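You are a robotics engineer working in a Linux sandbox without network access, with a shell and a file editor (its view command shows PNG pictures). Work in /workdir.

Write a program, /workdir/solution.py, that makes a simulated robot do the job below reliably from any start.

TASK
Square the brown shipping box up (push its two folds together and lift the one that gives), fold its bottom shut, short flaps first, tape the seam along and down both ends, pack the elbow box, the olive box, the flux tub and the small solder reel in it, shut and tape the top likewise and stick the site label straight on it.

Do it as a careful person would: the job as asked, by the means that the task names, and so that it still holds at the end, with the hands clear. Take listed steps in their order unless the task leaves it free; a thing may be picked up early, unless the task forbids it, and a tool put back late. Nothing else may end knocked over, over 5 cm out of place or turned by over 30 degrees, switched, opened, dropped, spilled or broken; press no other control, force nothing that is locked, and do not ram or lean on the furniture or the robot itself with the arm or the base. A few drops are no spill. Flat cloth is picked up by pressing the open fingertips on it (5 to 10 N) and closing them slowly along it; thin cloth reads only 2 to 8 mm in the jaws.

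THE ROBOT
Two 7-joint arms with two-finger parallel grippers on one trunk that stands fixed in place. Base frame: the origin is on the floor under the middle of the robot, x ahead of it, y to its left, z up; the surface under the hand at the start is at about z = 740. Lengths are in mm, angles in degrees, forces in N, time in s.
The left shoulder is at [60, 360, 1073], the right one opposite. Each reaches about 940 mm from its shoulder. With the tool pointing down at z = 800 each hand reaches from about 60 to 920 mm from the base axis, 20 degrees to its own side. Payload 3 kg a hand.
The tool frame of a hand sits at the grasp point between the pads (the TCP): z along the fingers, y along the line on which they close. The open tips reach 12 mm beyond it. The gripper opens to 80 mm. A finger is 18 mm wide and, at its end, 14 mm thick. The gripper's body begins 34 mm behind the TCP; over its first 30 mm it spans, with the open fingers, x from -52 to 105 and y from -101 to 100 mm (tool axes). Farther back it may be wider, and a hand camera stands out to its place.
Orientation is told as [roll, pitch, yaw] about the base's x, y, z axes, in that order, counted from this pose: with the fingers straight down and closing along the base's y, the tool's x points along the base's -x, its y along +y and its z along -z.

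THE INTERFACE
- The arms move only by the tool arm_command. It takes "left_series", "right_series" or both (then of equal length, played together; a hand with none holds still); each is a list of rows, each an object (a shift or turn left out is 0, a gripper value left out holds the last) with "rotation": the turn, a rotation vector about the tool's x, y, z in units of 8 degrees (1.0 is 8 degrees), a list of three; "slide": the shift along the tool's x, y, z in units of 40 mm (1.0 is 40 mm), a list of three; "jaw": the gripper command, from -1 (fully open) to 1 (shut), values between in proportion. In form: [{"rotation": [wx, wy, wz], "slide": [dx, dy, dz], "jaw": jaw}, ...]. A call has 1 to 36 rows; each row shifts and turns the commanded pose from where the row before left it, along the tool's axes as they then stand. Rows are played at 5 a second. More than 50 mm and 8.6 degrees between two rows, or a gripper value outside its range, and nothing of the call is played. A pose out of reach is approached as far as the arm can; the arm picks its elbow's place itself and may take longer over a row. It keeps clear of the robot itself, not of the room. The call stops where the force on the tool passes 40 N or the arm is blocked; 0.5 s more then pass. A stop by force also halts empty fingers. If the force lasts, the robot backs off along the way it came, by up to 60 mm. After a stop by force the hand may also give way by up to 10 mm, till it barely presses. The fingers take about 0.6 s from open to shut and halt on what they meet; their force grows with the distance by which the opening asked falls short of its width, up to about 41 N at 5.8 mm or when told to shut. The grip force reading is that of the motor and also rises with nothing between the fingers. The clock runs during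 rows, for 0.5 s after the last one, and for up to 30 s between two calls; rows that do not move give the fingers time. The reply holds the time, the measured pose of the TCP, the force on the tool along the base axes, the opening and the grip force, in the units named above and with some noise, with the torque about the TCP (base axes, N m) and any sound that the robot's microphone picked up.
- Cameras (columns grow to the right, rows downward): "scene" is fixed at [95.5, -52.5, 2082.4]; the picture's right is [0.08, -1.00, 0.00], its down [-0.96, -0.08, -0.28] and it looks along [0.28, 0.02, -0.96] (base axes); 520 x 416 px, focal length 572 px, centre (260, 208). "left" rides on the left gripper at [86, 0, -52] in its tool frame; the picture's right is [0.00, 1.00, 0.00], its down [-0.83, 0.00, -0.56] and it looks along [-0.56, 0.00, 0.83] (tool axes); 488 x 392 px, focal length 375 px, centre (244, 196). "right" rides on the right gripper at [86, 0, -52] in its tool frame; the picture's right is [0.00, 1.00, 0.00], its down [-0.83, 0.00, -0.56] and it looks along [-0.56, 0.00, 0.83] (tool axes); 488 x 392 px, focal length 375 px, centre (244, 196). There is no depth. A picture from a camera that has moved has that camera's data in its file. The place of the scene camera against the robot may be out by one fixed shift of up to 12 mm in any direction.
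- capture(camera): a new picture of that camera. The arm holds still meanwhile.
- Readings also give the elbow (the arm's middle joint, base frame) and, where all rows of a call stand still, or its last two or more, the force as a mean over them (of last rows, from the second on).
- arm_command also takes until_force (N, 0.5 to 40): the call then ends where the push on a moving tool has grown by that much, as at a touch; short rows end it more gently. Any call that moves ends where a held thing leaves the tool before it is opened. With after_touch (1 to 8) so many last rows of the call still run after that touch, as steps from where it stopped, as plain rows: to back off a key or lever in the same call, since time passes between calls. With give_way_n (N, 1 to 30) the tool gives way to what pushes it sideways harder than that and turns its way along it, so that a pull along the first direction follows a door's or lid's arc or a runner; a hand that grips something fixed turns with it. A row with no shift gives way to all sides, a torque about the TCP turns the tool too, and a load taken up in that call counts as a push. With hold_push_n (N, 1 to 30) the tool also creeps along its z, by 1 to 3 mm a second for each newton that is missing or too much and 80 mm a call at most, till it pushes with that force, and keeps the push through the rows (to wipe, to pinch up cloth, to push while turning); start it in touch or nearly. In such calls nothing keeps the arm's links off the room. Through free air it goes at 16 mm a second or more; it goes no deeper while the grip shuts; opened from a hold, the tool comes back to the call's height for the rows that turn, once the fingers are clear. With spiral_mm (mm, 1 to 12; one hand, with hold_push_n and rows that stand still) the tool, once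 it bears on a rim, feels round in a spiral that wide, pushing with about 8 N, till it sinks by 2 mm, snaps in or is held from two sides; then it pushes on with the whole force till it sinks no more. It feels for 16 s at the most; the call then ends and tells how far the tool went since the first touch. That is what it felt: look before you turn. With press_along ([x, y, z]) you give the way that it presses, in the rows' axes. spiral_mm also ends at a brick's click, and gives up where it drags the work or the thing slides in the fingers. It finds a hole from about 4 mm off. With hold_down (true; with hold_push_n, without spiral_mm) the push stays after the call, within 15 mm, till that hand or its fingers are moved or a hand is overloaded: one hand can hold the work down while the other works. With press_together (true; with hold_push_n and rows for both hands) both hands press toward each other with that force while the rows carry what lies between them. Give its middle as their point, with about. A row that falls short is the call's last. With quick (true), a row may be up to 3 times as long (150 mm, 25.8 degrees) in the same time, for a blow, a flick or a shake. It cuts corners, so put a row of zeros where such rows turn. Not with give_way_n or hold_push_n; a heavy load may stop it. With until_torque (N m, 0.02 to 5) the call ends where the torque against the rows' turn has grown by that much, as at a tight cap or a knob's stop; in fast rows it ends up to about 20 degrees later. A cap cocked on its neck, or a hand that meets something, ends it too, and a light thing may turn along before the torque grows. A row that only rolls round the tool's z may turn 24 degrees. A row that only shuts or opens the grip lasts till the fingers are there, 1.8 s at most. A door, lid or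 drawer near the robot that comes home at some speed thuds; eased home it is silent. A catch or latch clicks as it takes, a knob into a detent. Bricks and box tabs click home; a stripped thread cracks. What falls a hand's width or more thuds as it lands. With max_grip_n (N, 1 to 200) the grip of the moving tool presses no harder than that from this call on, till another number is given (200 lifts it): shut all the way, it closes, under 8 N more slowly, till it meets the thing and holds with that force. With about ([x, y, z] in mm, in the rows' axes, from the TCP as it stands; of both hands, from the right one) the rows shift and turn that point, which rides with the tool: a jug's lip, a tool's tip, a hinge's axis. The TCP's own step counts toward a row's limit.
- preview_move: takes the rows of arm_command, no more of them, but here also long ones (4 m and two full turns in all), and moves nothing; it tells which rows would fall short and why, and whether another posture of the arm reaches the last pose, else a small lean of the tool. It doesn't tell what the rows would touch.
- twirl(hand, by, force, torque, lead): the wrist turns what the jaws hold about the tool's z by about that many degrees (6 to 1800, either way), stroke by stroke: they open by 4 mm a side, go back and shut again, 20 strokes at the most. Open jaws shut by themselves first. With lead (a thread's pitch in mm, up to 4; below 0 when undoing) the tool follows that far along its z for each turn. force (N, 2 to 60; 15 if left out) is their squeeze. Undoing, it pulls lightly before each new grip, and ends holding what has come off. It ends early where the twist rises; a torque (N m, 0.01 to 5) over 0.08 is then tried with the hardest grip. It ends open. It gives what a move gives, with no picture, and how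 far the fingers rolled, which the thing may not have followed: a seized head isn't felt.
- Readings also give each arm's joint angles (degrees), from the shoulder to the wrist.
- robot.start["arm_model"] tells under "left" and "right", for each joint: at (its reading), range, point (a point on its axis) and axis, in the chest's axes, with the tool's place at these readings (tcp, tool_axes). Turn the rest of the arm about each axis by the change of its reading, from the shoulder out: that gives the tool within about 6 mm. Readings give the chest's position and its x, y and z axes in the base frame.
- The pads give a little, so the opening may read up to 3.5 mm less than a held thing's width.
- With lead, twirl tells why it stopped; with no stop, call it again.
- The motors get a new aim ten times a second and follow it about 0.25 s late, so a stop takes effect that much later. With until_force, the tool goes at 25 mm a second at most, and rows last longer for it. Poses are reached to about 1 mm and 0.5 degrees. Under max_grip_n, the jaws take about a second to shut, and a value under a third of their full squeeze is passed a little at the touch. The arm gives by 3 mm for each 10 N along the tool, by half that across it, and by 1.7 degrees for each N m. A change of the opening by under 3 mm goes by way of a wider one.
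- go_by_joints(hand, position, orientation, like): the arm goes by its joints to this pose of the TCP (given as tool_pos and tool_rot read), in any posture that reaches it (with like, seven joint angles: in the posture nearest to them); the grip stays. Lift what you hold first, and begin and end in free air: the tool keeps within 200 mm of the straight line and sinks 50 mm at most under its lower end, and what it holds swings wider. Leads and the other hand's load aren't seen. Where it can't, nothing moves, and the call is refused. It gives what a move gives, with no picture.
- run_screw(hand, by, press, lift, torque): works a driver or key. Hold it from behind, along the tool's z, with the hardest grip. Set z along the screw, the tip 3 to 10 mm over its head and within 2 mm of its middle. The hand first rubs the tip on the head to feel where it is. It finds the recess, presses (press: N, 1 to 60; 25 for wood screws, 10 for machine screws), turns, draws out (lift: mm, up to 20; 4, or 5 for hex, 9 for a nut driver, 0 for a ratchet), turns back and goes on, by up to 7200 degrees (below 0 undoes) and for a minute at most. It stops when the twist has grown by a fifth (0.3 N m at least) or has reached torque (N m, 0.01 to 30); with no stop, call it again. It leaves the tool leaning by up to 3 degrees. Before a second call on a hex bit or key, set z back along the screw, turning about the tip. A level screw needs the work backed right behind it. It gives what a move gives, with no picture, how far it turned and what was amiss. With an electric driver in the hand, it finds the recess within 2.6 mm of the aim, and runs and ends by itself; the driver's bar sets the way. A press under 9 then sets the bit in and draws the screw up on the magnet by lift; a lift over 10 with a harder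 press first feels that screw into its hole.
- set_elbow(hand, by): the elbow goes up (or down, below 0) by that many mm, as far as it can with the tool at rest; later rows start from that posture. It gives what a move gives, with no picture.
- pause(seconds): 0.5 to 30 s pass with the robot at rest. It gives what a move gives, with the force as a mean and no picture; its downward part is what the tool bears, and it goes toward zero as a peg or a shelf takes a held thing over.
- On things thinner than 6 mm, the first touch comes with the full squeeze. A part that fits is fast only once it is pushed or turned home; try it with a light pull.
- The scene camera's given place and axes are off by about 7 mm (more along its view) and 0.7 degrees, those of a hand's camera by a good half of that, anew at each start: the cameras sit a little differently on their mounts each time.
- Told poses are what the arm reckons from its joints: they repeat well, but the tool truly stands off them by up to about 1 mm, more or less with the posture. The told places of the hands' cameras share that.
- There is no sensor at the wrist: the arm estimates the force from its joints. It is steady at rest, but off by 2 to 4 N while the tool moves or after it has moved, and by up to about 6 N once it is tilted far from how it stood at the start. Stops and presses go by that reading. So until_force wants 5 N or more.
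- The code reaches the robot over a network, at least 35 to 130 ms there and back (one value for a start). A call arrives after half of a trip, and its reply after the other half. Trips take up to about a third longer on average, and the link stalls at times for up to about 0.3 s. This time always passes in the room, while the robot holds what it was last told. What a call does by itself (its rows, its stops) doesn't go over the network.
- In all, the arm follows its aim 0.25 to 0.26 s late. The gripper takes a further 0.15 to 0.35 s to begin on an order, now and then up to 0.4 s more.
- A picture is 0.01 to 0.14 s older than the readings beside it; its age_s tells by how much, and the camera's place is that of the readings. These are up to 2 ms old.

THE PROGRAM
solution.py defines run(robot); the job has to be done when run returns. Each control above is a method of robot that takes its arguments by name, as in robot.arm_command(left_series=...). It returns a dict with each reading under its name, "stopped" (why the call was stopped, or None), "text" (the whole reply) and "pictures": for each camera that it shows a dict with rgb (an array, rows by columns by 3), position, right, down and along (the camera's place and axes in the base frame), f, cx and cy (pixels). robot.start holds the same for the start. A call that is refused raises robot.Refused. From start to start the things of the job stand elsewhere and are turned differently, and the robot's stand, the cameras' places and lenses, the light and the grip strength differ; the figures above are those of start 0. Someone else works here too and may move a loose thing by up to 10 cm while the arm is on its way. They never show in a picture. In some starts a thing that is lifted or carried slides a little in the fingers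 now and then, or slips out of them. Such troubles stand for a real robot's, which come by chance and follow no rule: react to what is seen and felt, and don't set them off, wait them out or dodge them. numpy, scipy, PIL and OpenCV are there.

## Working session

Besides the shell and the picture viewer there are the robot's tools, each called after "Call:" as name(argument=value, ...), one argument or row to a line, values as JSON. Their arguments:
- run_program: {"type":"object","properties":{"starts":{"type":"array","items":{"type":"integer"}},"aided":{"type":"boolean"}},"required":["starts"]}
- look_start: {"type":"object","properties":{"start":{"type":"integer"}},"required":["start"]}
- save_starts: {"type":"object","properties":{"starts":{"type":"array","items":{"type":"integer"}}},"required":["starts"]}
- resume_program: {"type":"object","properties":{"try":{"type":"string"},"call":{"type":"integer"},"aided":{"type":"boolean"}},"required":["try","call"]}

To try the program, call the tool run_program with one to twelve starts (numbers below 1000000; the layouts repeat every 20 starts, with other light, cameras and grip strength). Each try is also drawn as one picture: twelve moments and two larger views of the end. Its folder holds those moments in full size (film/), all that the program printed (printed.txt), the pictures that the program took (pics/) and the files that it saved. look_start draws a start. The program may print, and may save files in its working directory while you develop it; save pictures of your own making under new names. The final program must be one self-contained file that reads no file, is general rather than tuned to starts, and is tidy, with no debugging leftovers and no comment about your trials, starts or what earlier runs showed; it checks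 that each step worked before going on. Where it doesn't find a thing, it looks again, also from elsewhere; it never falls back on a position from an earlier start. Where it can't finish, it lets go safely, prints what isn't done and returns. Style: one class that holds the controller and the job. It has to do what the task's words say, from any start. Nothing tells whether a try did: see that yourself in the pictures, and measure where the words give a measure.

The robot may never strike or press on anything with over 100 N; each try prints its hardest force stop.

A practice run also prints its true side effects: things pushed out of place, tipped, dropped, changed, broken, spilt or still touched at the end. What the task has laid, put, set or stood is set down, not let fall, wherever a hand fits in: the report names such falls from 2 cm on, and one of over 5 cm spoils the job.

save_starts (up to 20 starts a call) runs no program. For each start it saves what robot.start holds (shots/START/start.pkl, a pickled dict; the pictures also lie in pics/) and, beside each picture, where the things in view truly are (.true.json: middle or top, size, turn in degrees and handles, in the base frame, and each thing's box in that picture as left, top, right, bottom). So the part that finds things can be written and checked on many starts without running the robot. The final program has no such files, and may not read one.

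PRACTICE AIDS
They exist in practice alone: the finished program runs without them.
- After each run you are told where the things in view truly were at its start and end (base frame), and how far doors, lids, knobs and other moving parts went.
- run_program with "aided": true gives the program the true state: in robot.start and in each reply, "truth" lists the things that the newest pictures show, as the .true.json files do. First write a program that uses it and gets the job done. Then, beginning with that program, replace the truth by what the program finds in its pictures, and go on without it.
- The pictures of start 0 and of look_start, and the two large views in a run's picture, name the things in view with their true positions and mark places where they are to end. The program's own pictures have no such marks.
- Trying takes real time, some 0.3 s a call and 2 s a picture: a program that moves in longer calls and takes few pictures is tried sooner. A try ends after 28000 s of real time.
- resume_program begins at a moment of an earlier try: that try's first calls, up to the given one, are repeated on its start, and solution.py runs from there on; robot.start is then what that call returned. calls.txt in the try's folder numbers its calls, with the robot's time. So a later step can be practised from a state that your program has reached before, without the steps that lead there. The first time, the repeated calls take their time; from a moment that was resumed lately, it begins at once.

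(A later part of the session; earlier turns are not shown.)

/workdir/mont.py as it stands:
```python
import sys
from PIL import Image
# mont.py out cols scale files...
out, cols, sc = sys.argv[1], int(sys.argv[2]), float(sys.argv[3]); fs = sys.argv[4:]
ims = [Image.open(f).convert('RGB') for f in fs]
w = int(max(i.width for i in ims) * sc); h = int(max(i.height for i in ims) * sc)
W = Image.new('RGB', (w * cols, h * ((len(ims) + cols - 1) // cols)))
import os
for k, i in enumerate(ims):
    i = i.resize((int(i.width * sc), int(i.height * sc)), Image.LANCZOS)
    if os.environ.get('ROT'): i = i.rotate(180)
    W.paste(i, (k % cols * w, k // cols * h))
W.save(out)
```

View /tmp/end158.png

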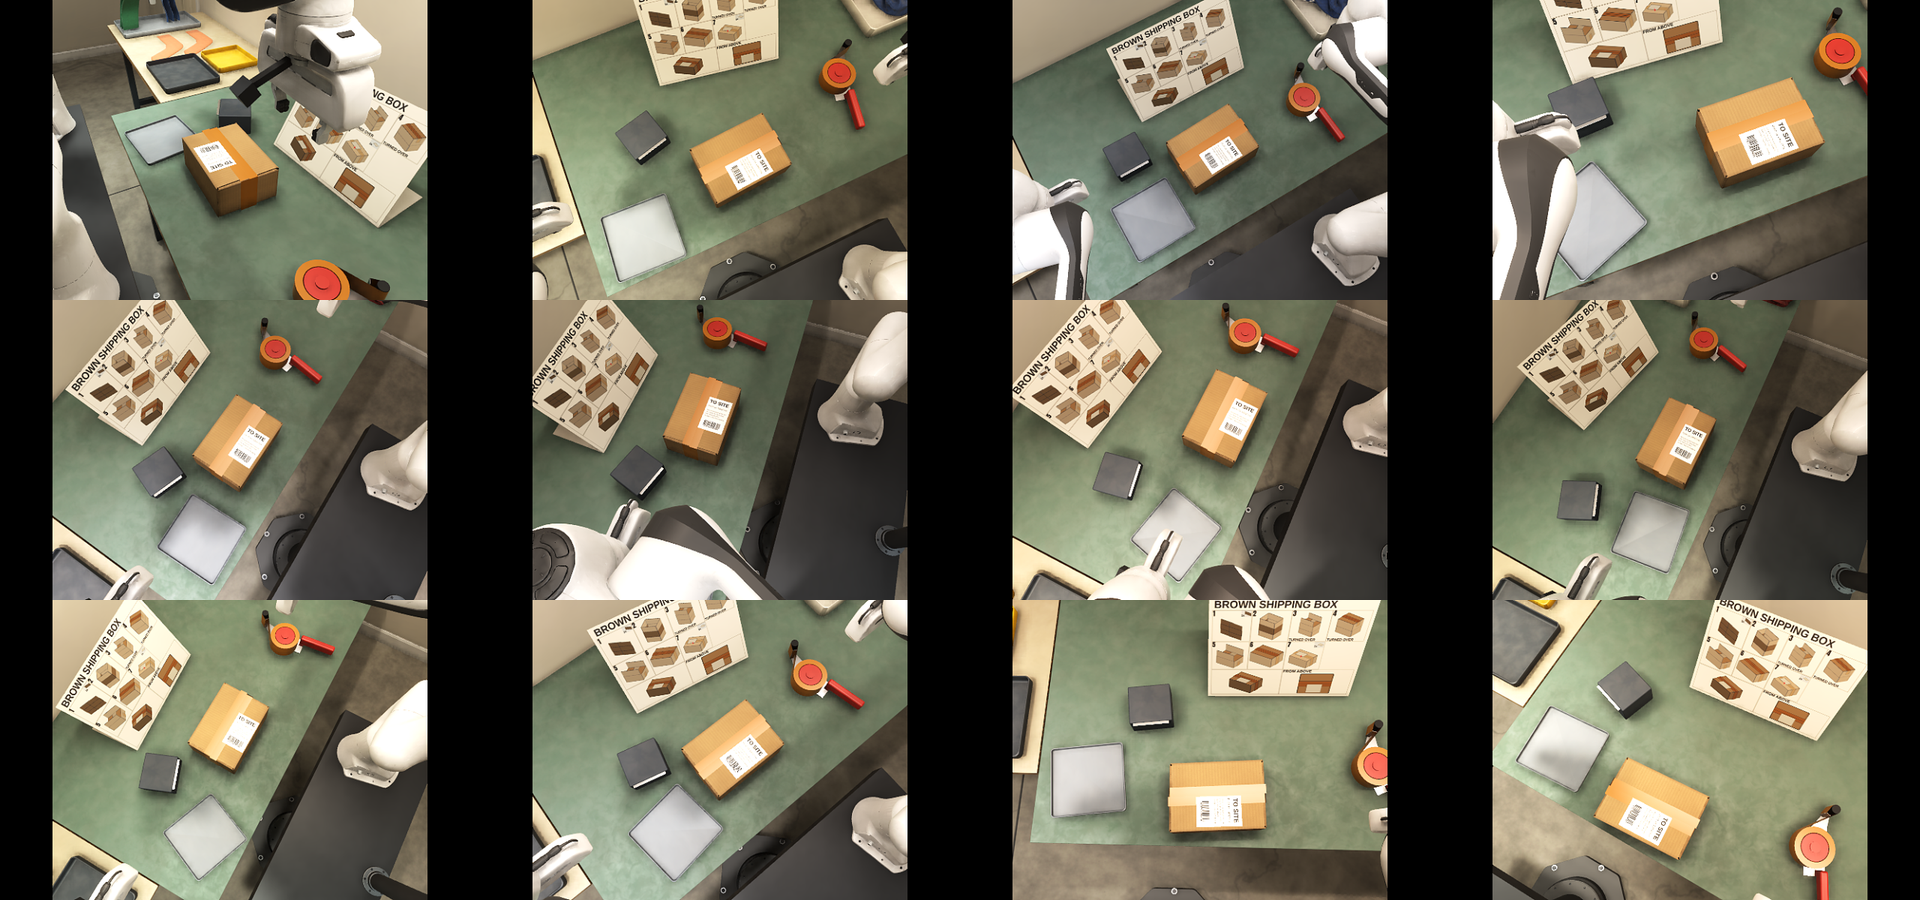

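View /tmp/tape158.png

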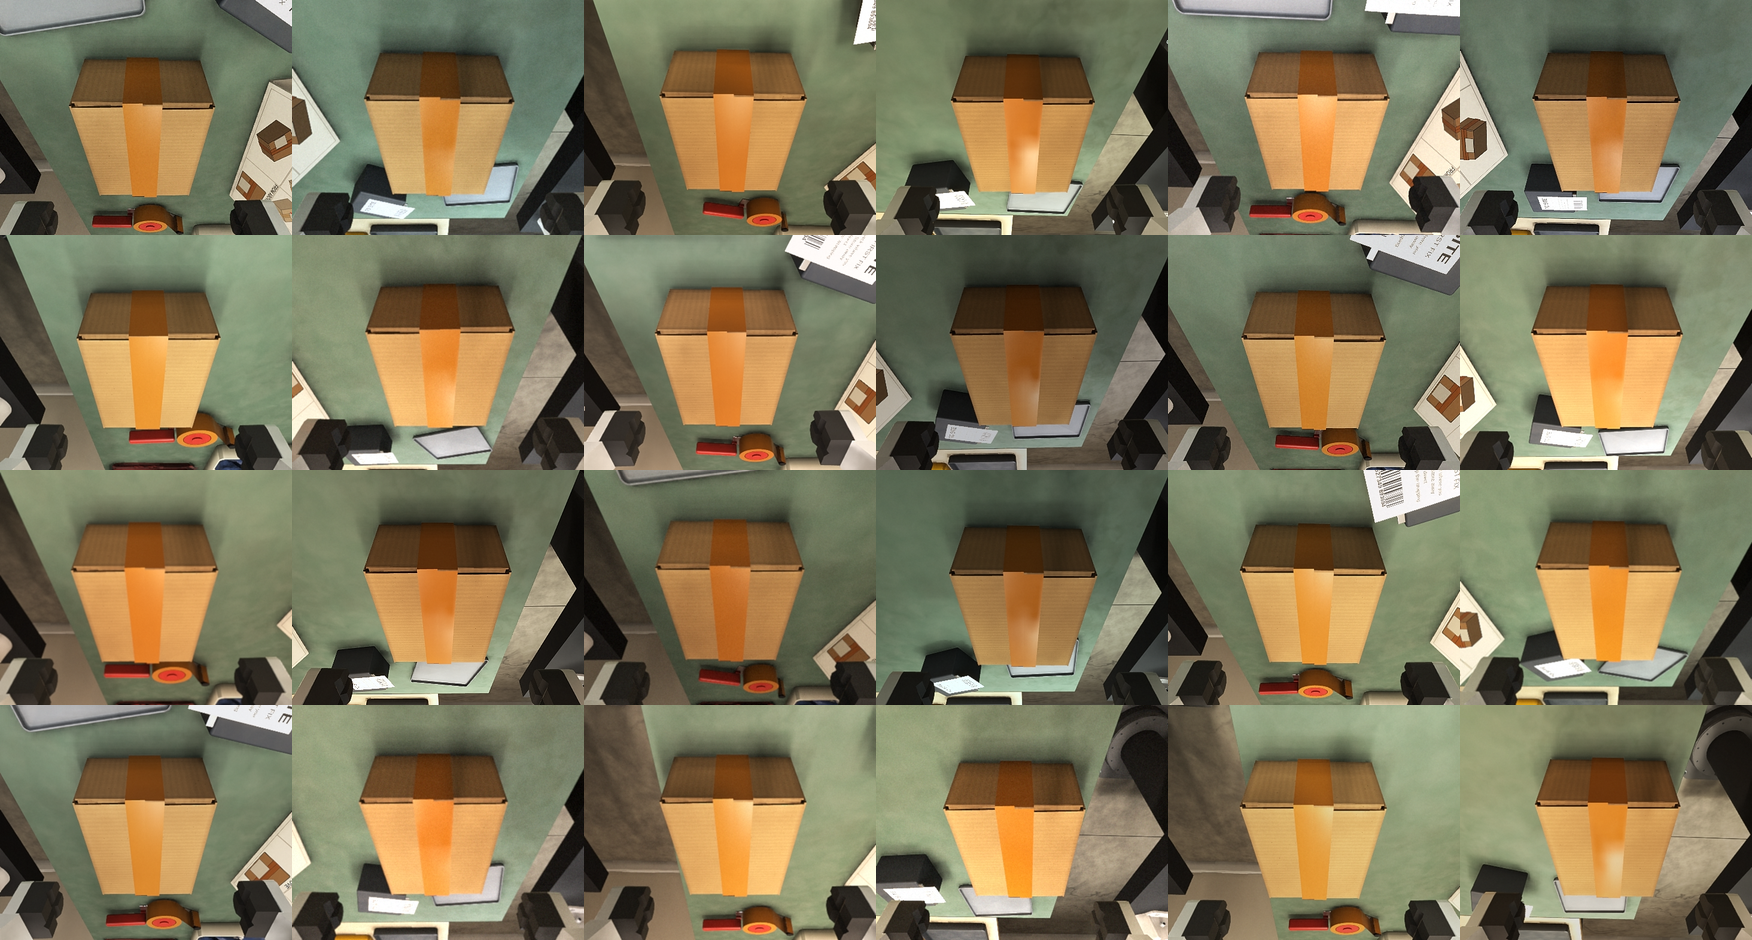

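```bash
cd /workdir && for s in 235 239 243 245; do echo == $s; wc -l runs/158_start$s/calls.txt; tail -1 runs/158_start$s/calls.txt; awk '{ $1="";$2="";$3=""; print}' runs/158_start$s/calls.txt | sort | uniq -c | sort -rn | head -12; ls runs/158_start$s/pics/*.png | wc -l;  ls runs/158_start$s/pics/*.png | xargs -n1 basename | sed 's/.png//' | sort -n | tr '\n' ' '; echo; done; grep -n "slipped out" -B6 -A6 solution.py | head -60
```

```text
== 235
390 runs/158_start235/calls.txt
390 973.6 s arm_command
    302    arm_command
     63    capture
     12    go_by_joints
      9    pause
      4    set_elbow
66
000_left 000_right 000_scene 002_left 003_right 006_left 007_right 009_right 012_right 014_right 018_left 021_left 023_left 027_right 029_right 040_right 042_right 045_right 063_right 065_right 083_right 085_right 106_right 108_right 110_right 114_right 123_right 134_right 178_right 181_left 183_right 186_right 190_right 204_right 206_right 222_right 224_right 232_right 235_left 237_left 250_right 253_left 256_left 269_right 272_left 274_left 287_right 290_left 292_left 305_right 321_right 324_right 326_right 329_right 337_right 348_right 389_right 392_left 394_right 398_right 402_left 414_right 417_right 428_right 430_right 439_right 
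== 239
469 runs/158_start239/calls.txt
469 1119.8 s arm_command
    367    arm_command
     73    capture
     15    go_by_joints
      9    pause
      5    set_elbow
76
000_left 000_right 000_scene 002_left 003_right 006_left 007_right 009_right 012_right 014_right 018_left 020_left 023_left 027_right 029_right 040_right 048_right 051_right 069_right 071_right 088_right 090_right 109_right 112_right 114_right 117_right 127_right 138_right 175_right 177_right 179_right 188_right 191_right 194_left 196_right 201_right 209_right 220_right 262_right 266_left 268_right 271_right 274_right 288_right 290_right 305_right 307_right 315_right 318_left 320_left 333_right 336_left 338_left 351_right 354_left 357_left 369_right 372_left 374_left 387_right 403_right 405_right 407_right 411_right 419_right 429_right 471_right 474_left 476_right 481_right 484_left 496_right 499_right 510_right 512_right 521_right 
== 243
447 runs/158_start243/calls.txt
447 1099.1 s arm_command
    341    arm_command
     77    capture
     16    go_by_joints
      9    pause
      4    set_elbow
80
000_left 000_right 000_scene 002_left 003_right 006_left 007_right 009_right 012_right 014_right 018_left 021_left 023_left 027_right 029_right 040_right 042_right 045_right 064_right 067_right 085_right 087_right 108_right 110_right 112_right 116_right 132_right 134_right 136_right 139_right 141_right 143_right 145_right 147_right 149_right 152_right 164_right 174_right 176_right 185_right 188_right 197_right 208_right 250_right 253_left 256_right 259_right 262_right 276_right 278_right 293_right 295_right 303_right 306_left 308_left 321_right 324_left 326_left 339_right 343_left 345_left 357_right 361_left 363_left 375_right 392_right 394_right 396_right 399_right 407_right 418_right 458_right 461_left 463_right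 467_right 470_left 483_right 485_right 497_right 499_right 
== 245
402 runs/158_start245/calls.txt
402 1021.2 s arm_command
    308    arm_command
     66    capture
     15    go_by_joints
      9    pause
      4    set_elbow
69
000_left 000_right 000_scene 002_left 003_right 006_left 007_right 009_right 012_right 014_right 018_left 021_left 023_left 027_right 030_right 041_right 043_right 046_right 065_right 068_right 086_right 088_right 109_right 111_right 113_right 117_right 126_right 137_right 180_right 183_left 186_right 189_right 192_right 207_right 209_right 224_right 226_right 234_right 238_left 240_left 253_right 256_left 258_left 260_left 273_right 276_left 279_left 293_right 296_left 298_left 311_right 314_left 316_left 329_right 345_right 347_right 350_right 353_right 361_right 372_right 411_right 415_left 417_right 421_right 424_left 437_right 439_right 451_right 453_right 
324-            part = {hand + '_series': series[first:first + 36] for hand, series in rows.items()}
325-            reply = self.note(self.robot.arm_command(**part, **options))
326-            if reply['stopped'] or 'out of reach' in reply['text']:
327-                self.aim.update({hand: self.pose(hand) for hand in ways})
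328-                if 'left the tool' in (reply['stopped'] or ''):
329-                    self.lost_at = self.pose('left' if 'left hand' in reply['stopped'] else 'right')[0]
330:                    raise Trouble('what was held slipped out of the fingers')
331-                return False
332-        self.aim.update({hand: way[-1] for hand, way in ways.items()})
333-        return True
334-
335-    def move(self, *ways, **options):
336-        if not self.attempt(*ways, **options):
--
1531-        view = self.look_from('left', self.viewpoint('left', middle, 400, 0))
1532-        spots = [middle + u * along + v * across for along in range(-110, 111, 10) for across in range(-70, 71, 10)
1533-                 if abs(along) > 40 or not self.placed]
1534-        return np.sum(self.sample(view['colours']['foreign'], np.array(spots)) > 0.5) > 6
1535-
1536-    def fell_into_box(self, name):
1537:        """Looks for an item that slipped out on its way; unless it lies in the box, makes room for the hand at it."""
1538-        self.items[name][:2] = (self.items[name][:2] + self.lost_at[:2]) / 2
1539-        self.dropped.add(name)
1540-        self.lost_at = None
1541-        try:
1542-            self.find_item(name)
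1543-        except NotFound:
```

```bash
cd /workdir && P=runs/158_start; python3 mont.py /tmp/slips.png 6 0.6 ${P}239/pics/{138_right,175_right,177_right,179_right,188_right,191_right}.png ${P}243/pics/{116_right,132_right,134_right,143_right,152_right,164_right}.png ${P}245/pics/{238_left,240_left,253_right,256_left,258_left,260_left}.png
```

```text
(no output)
```

View /tmp/slips.png

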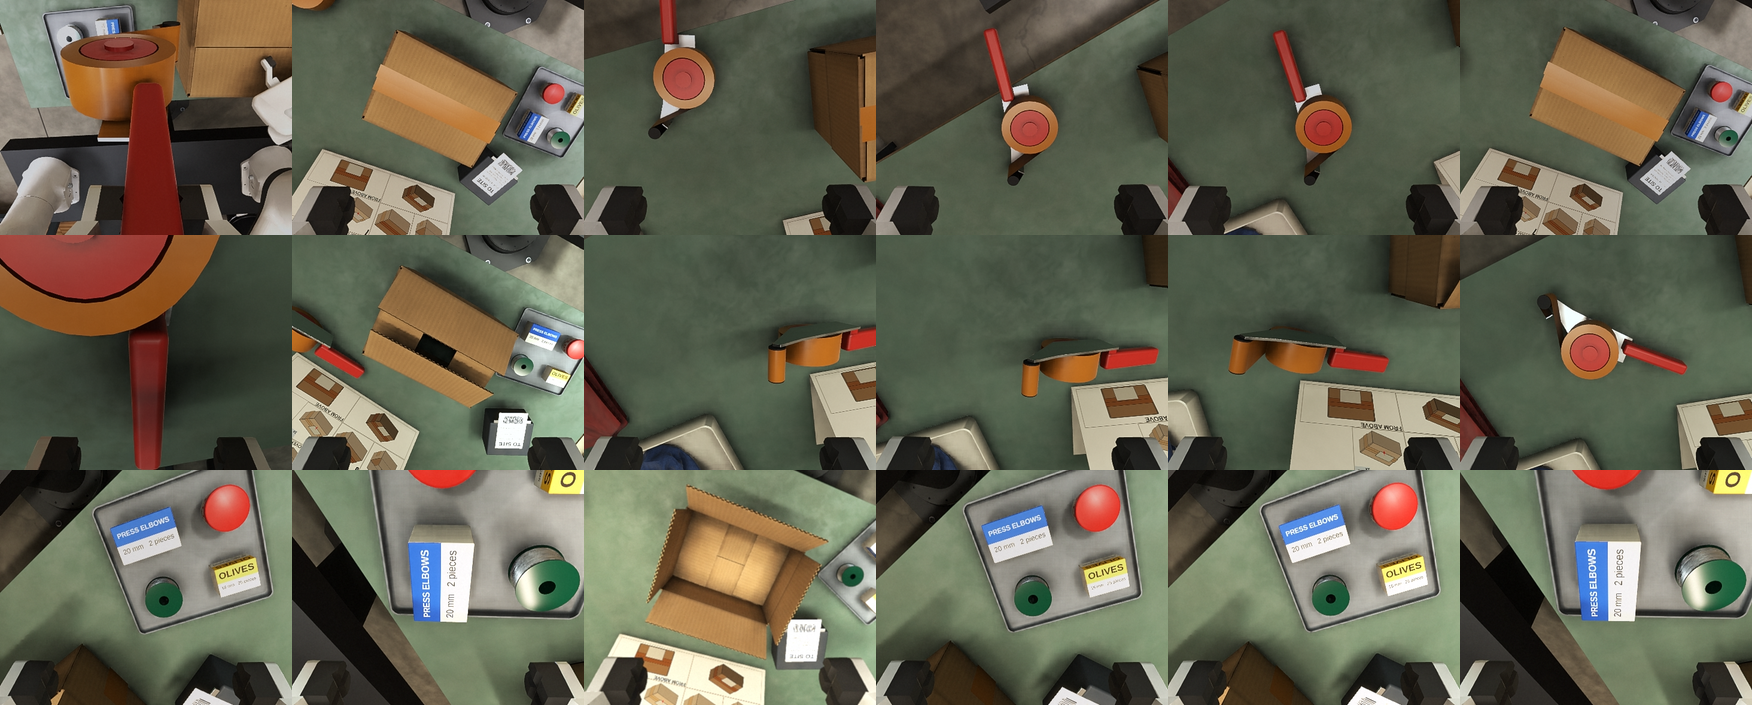

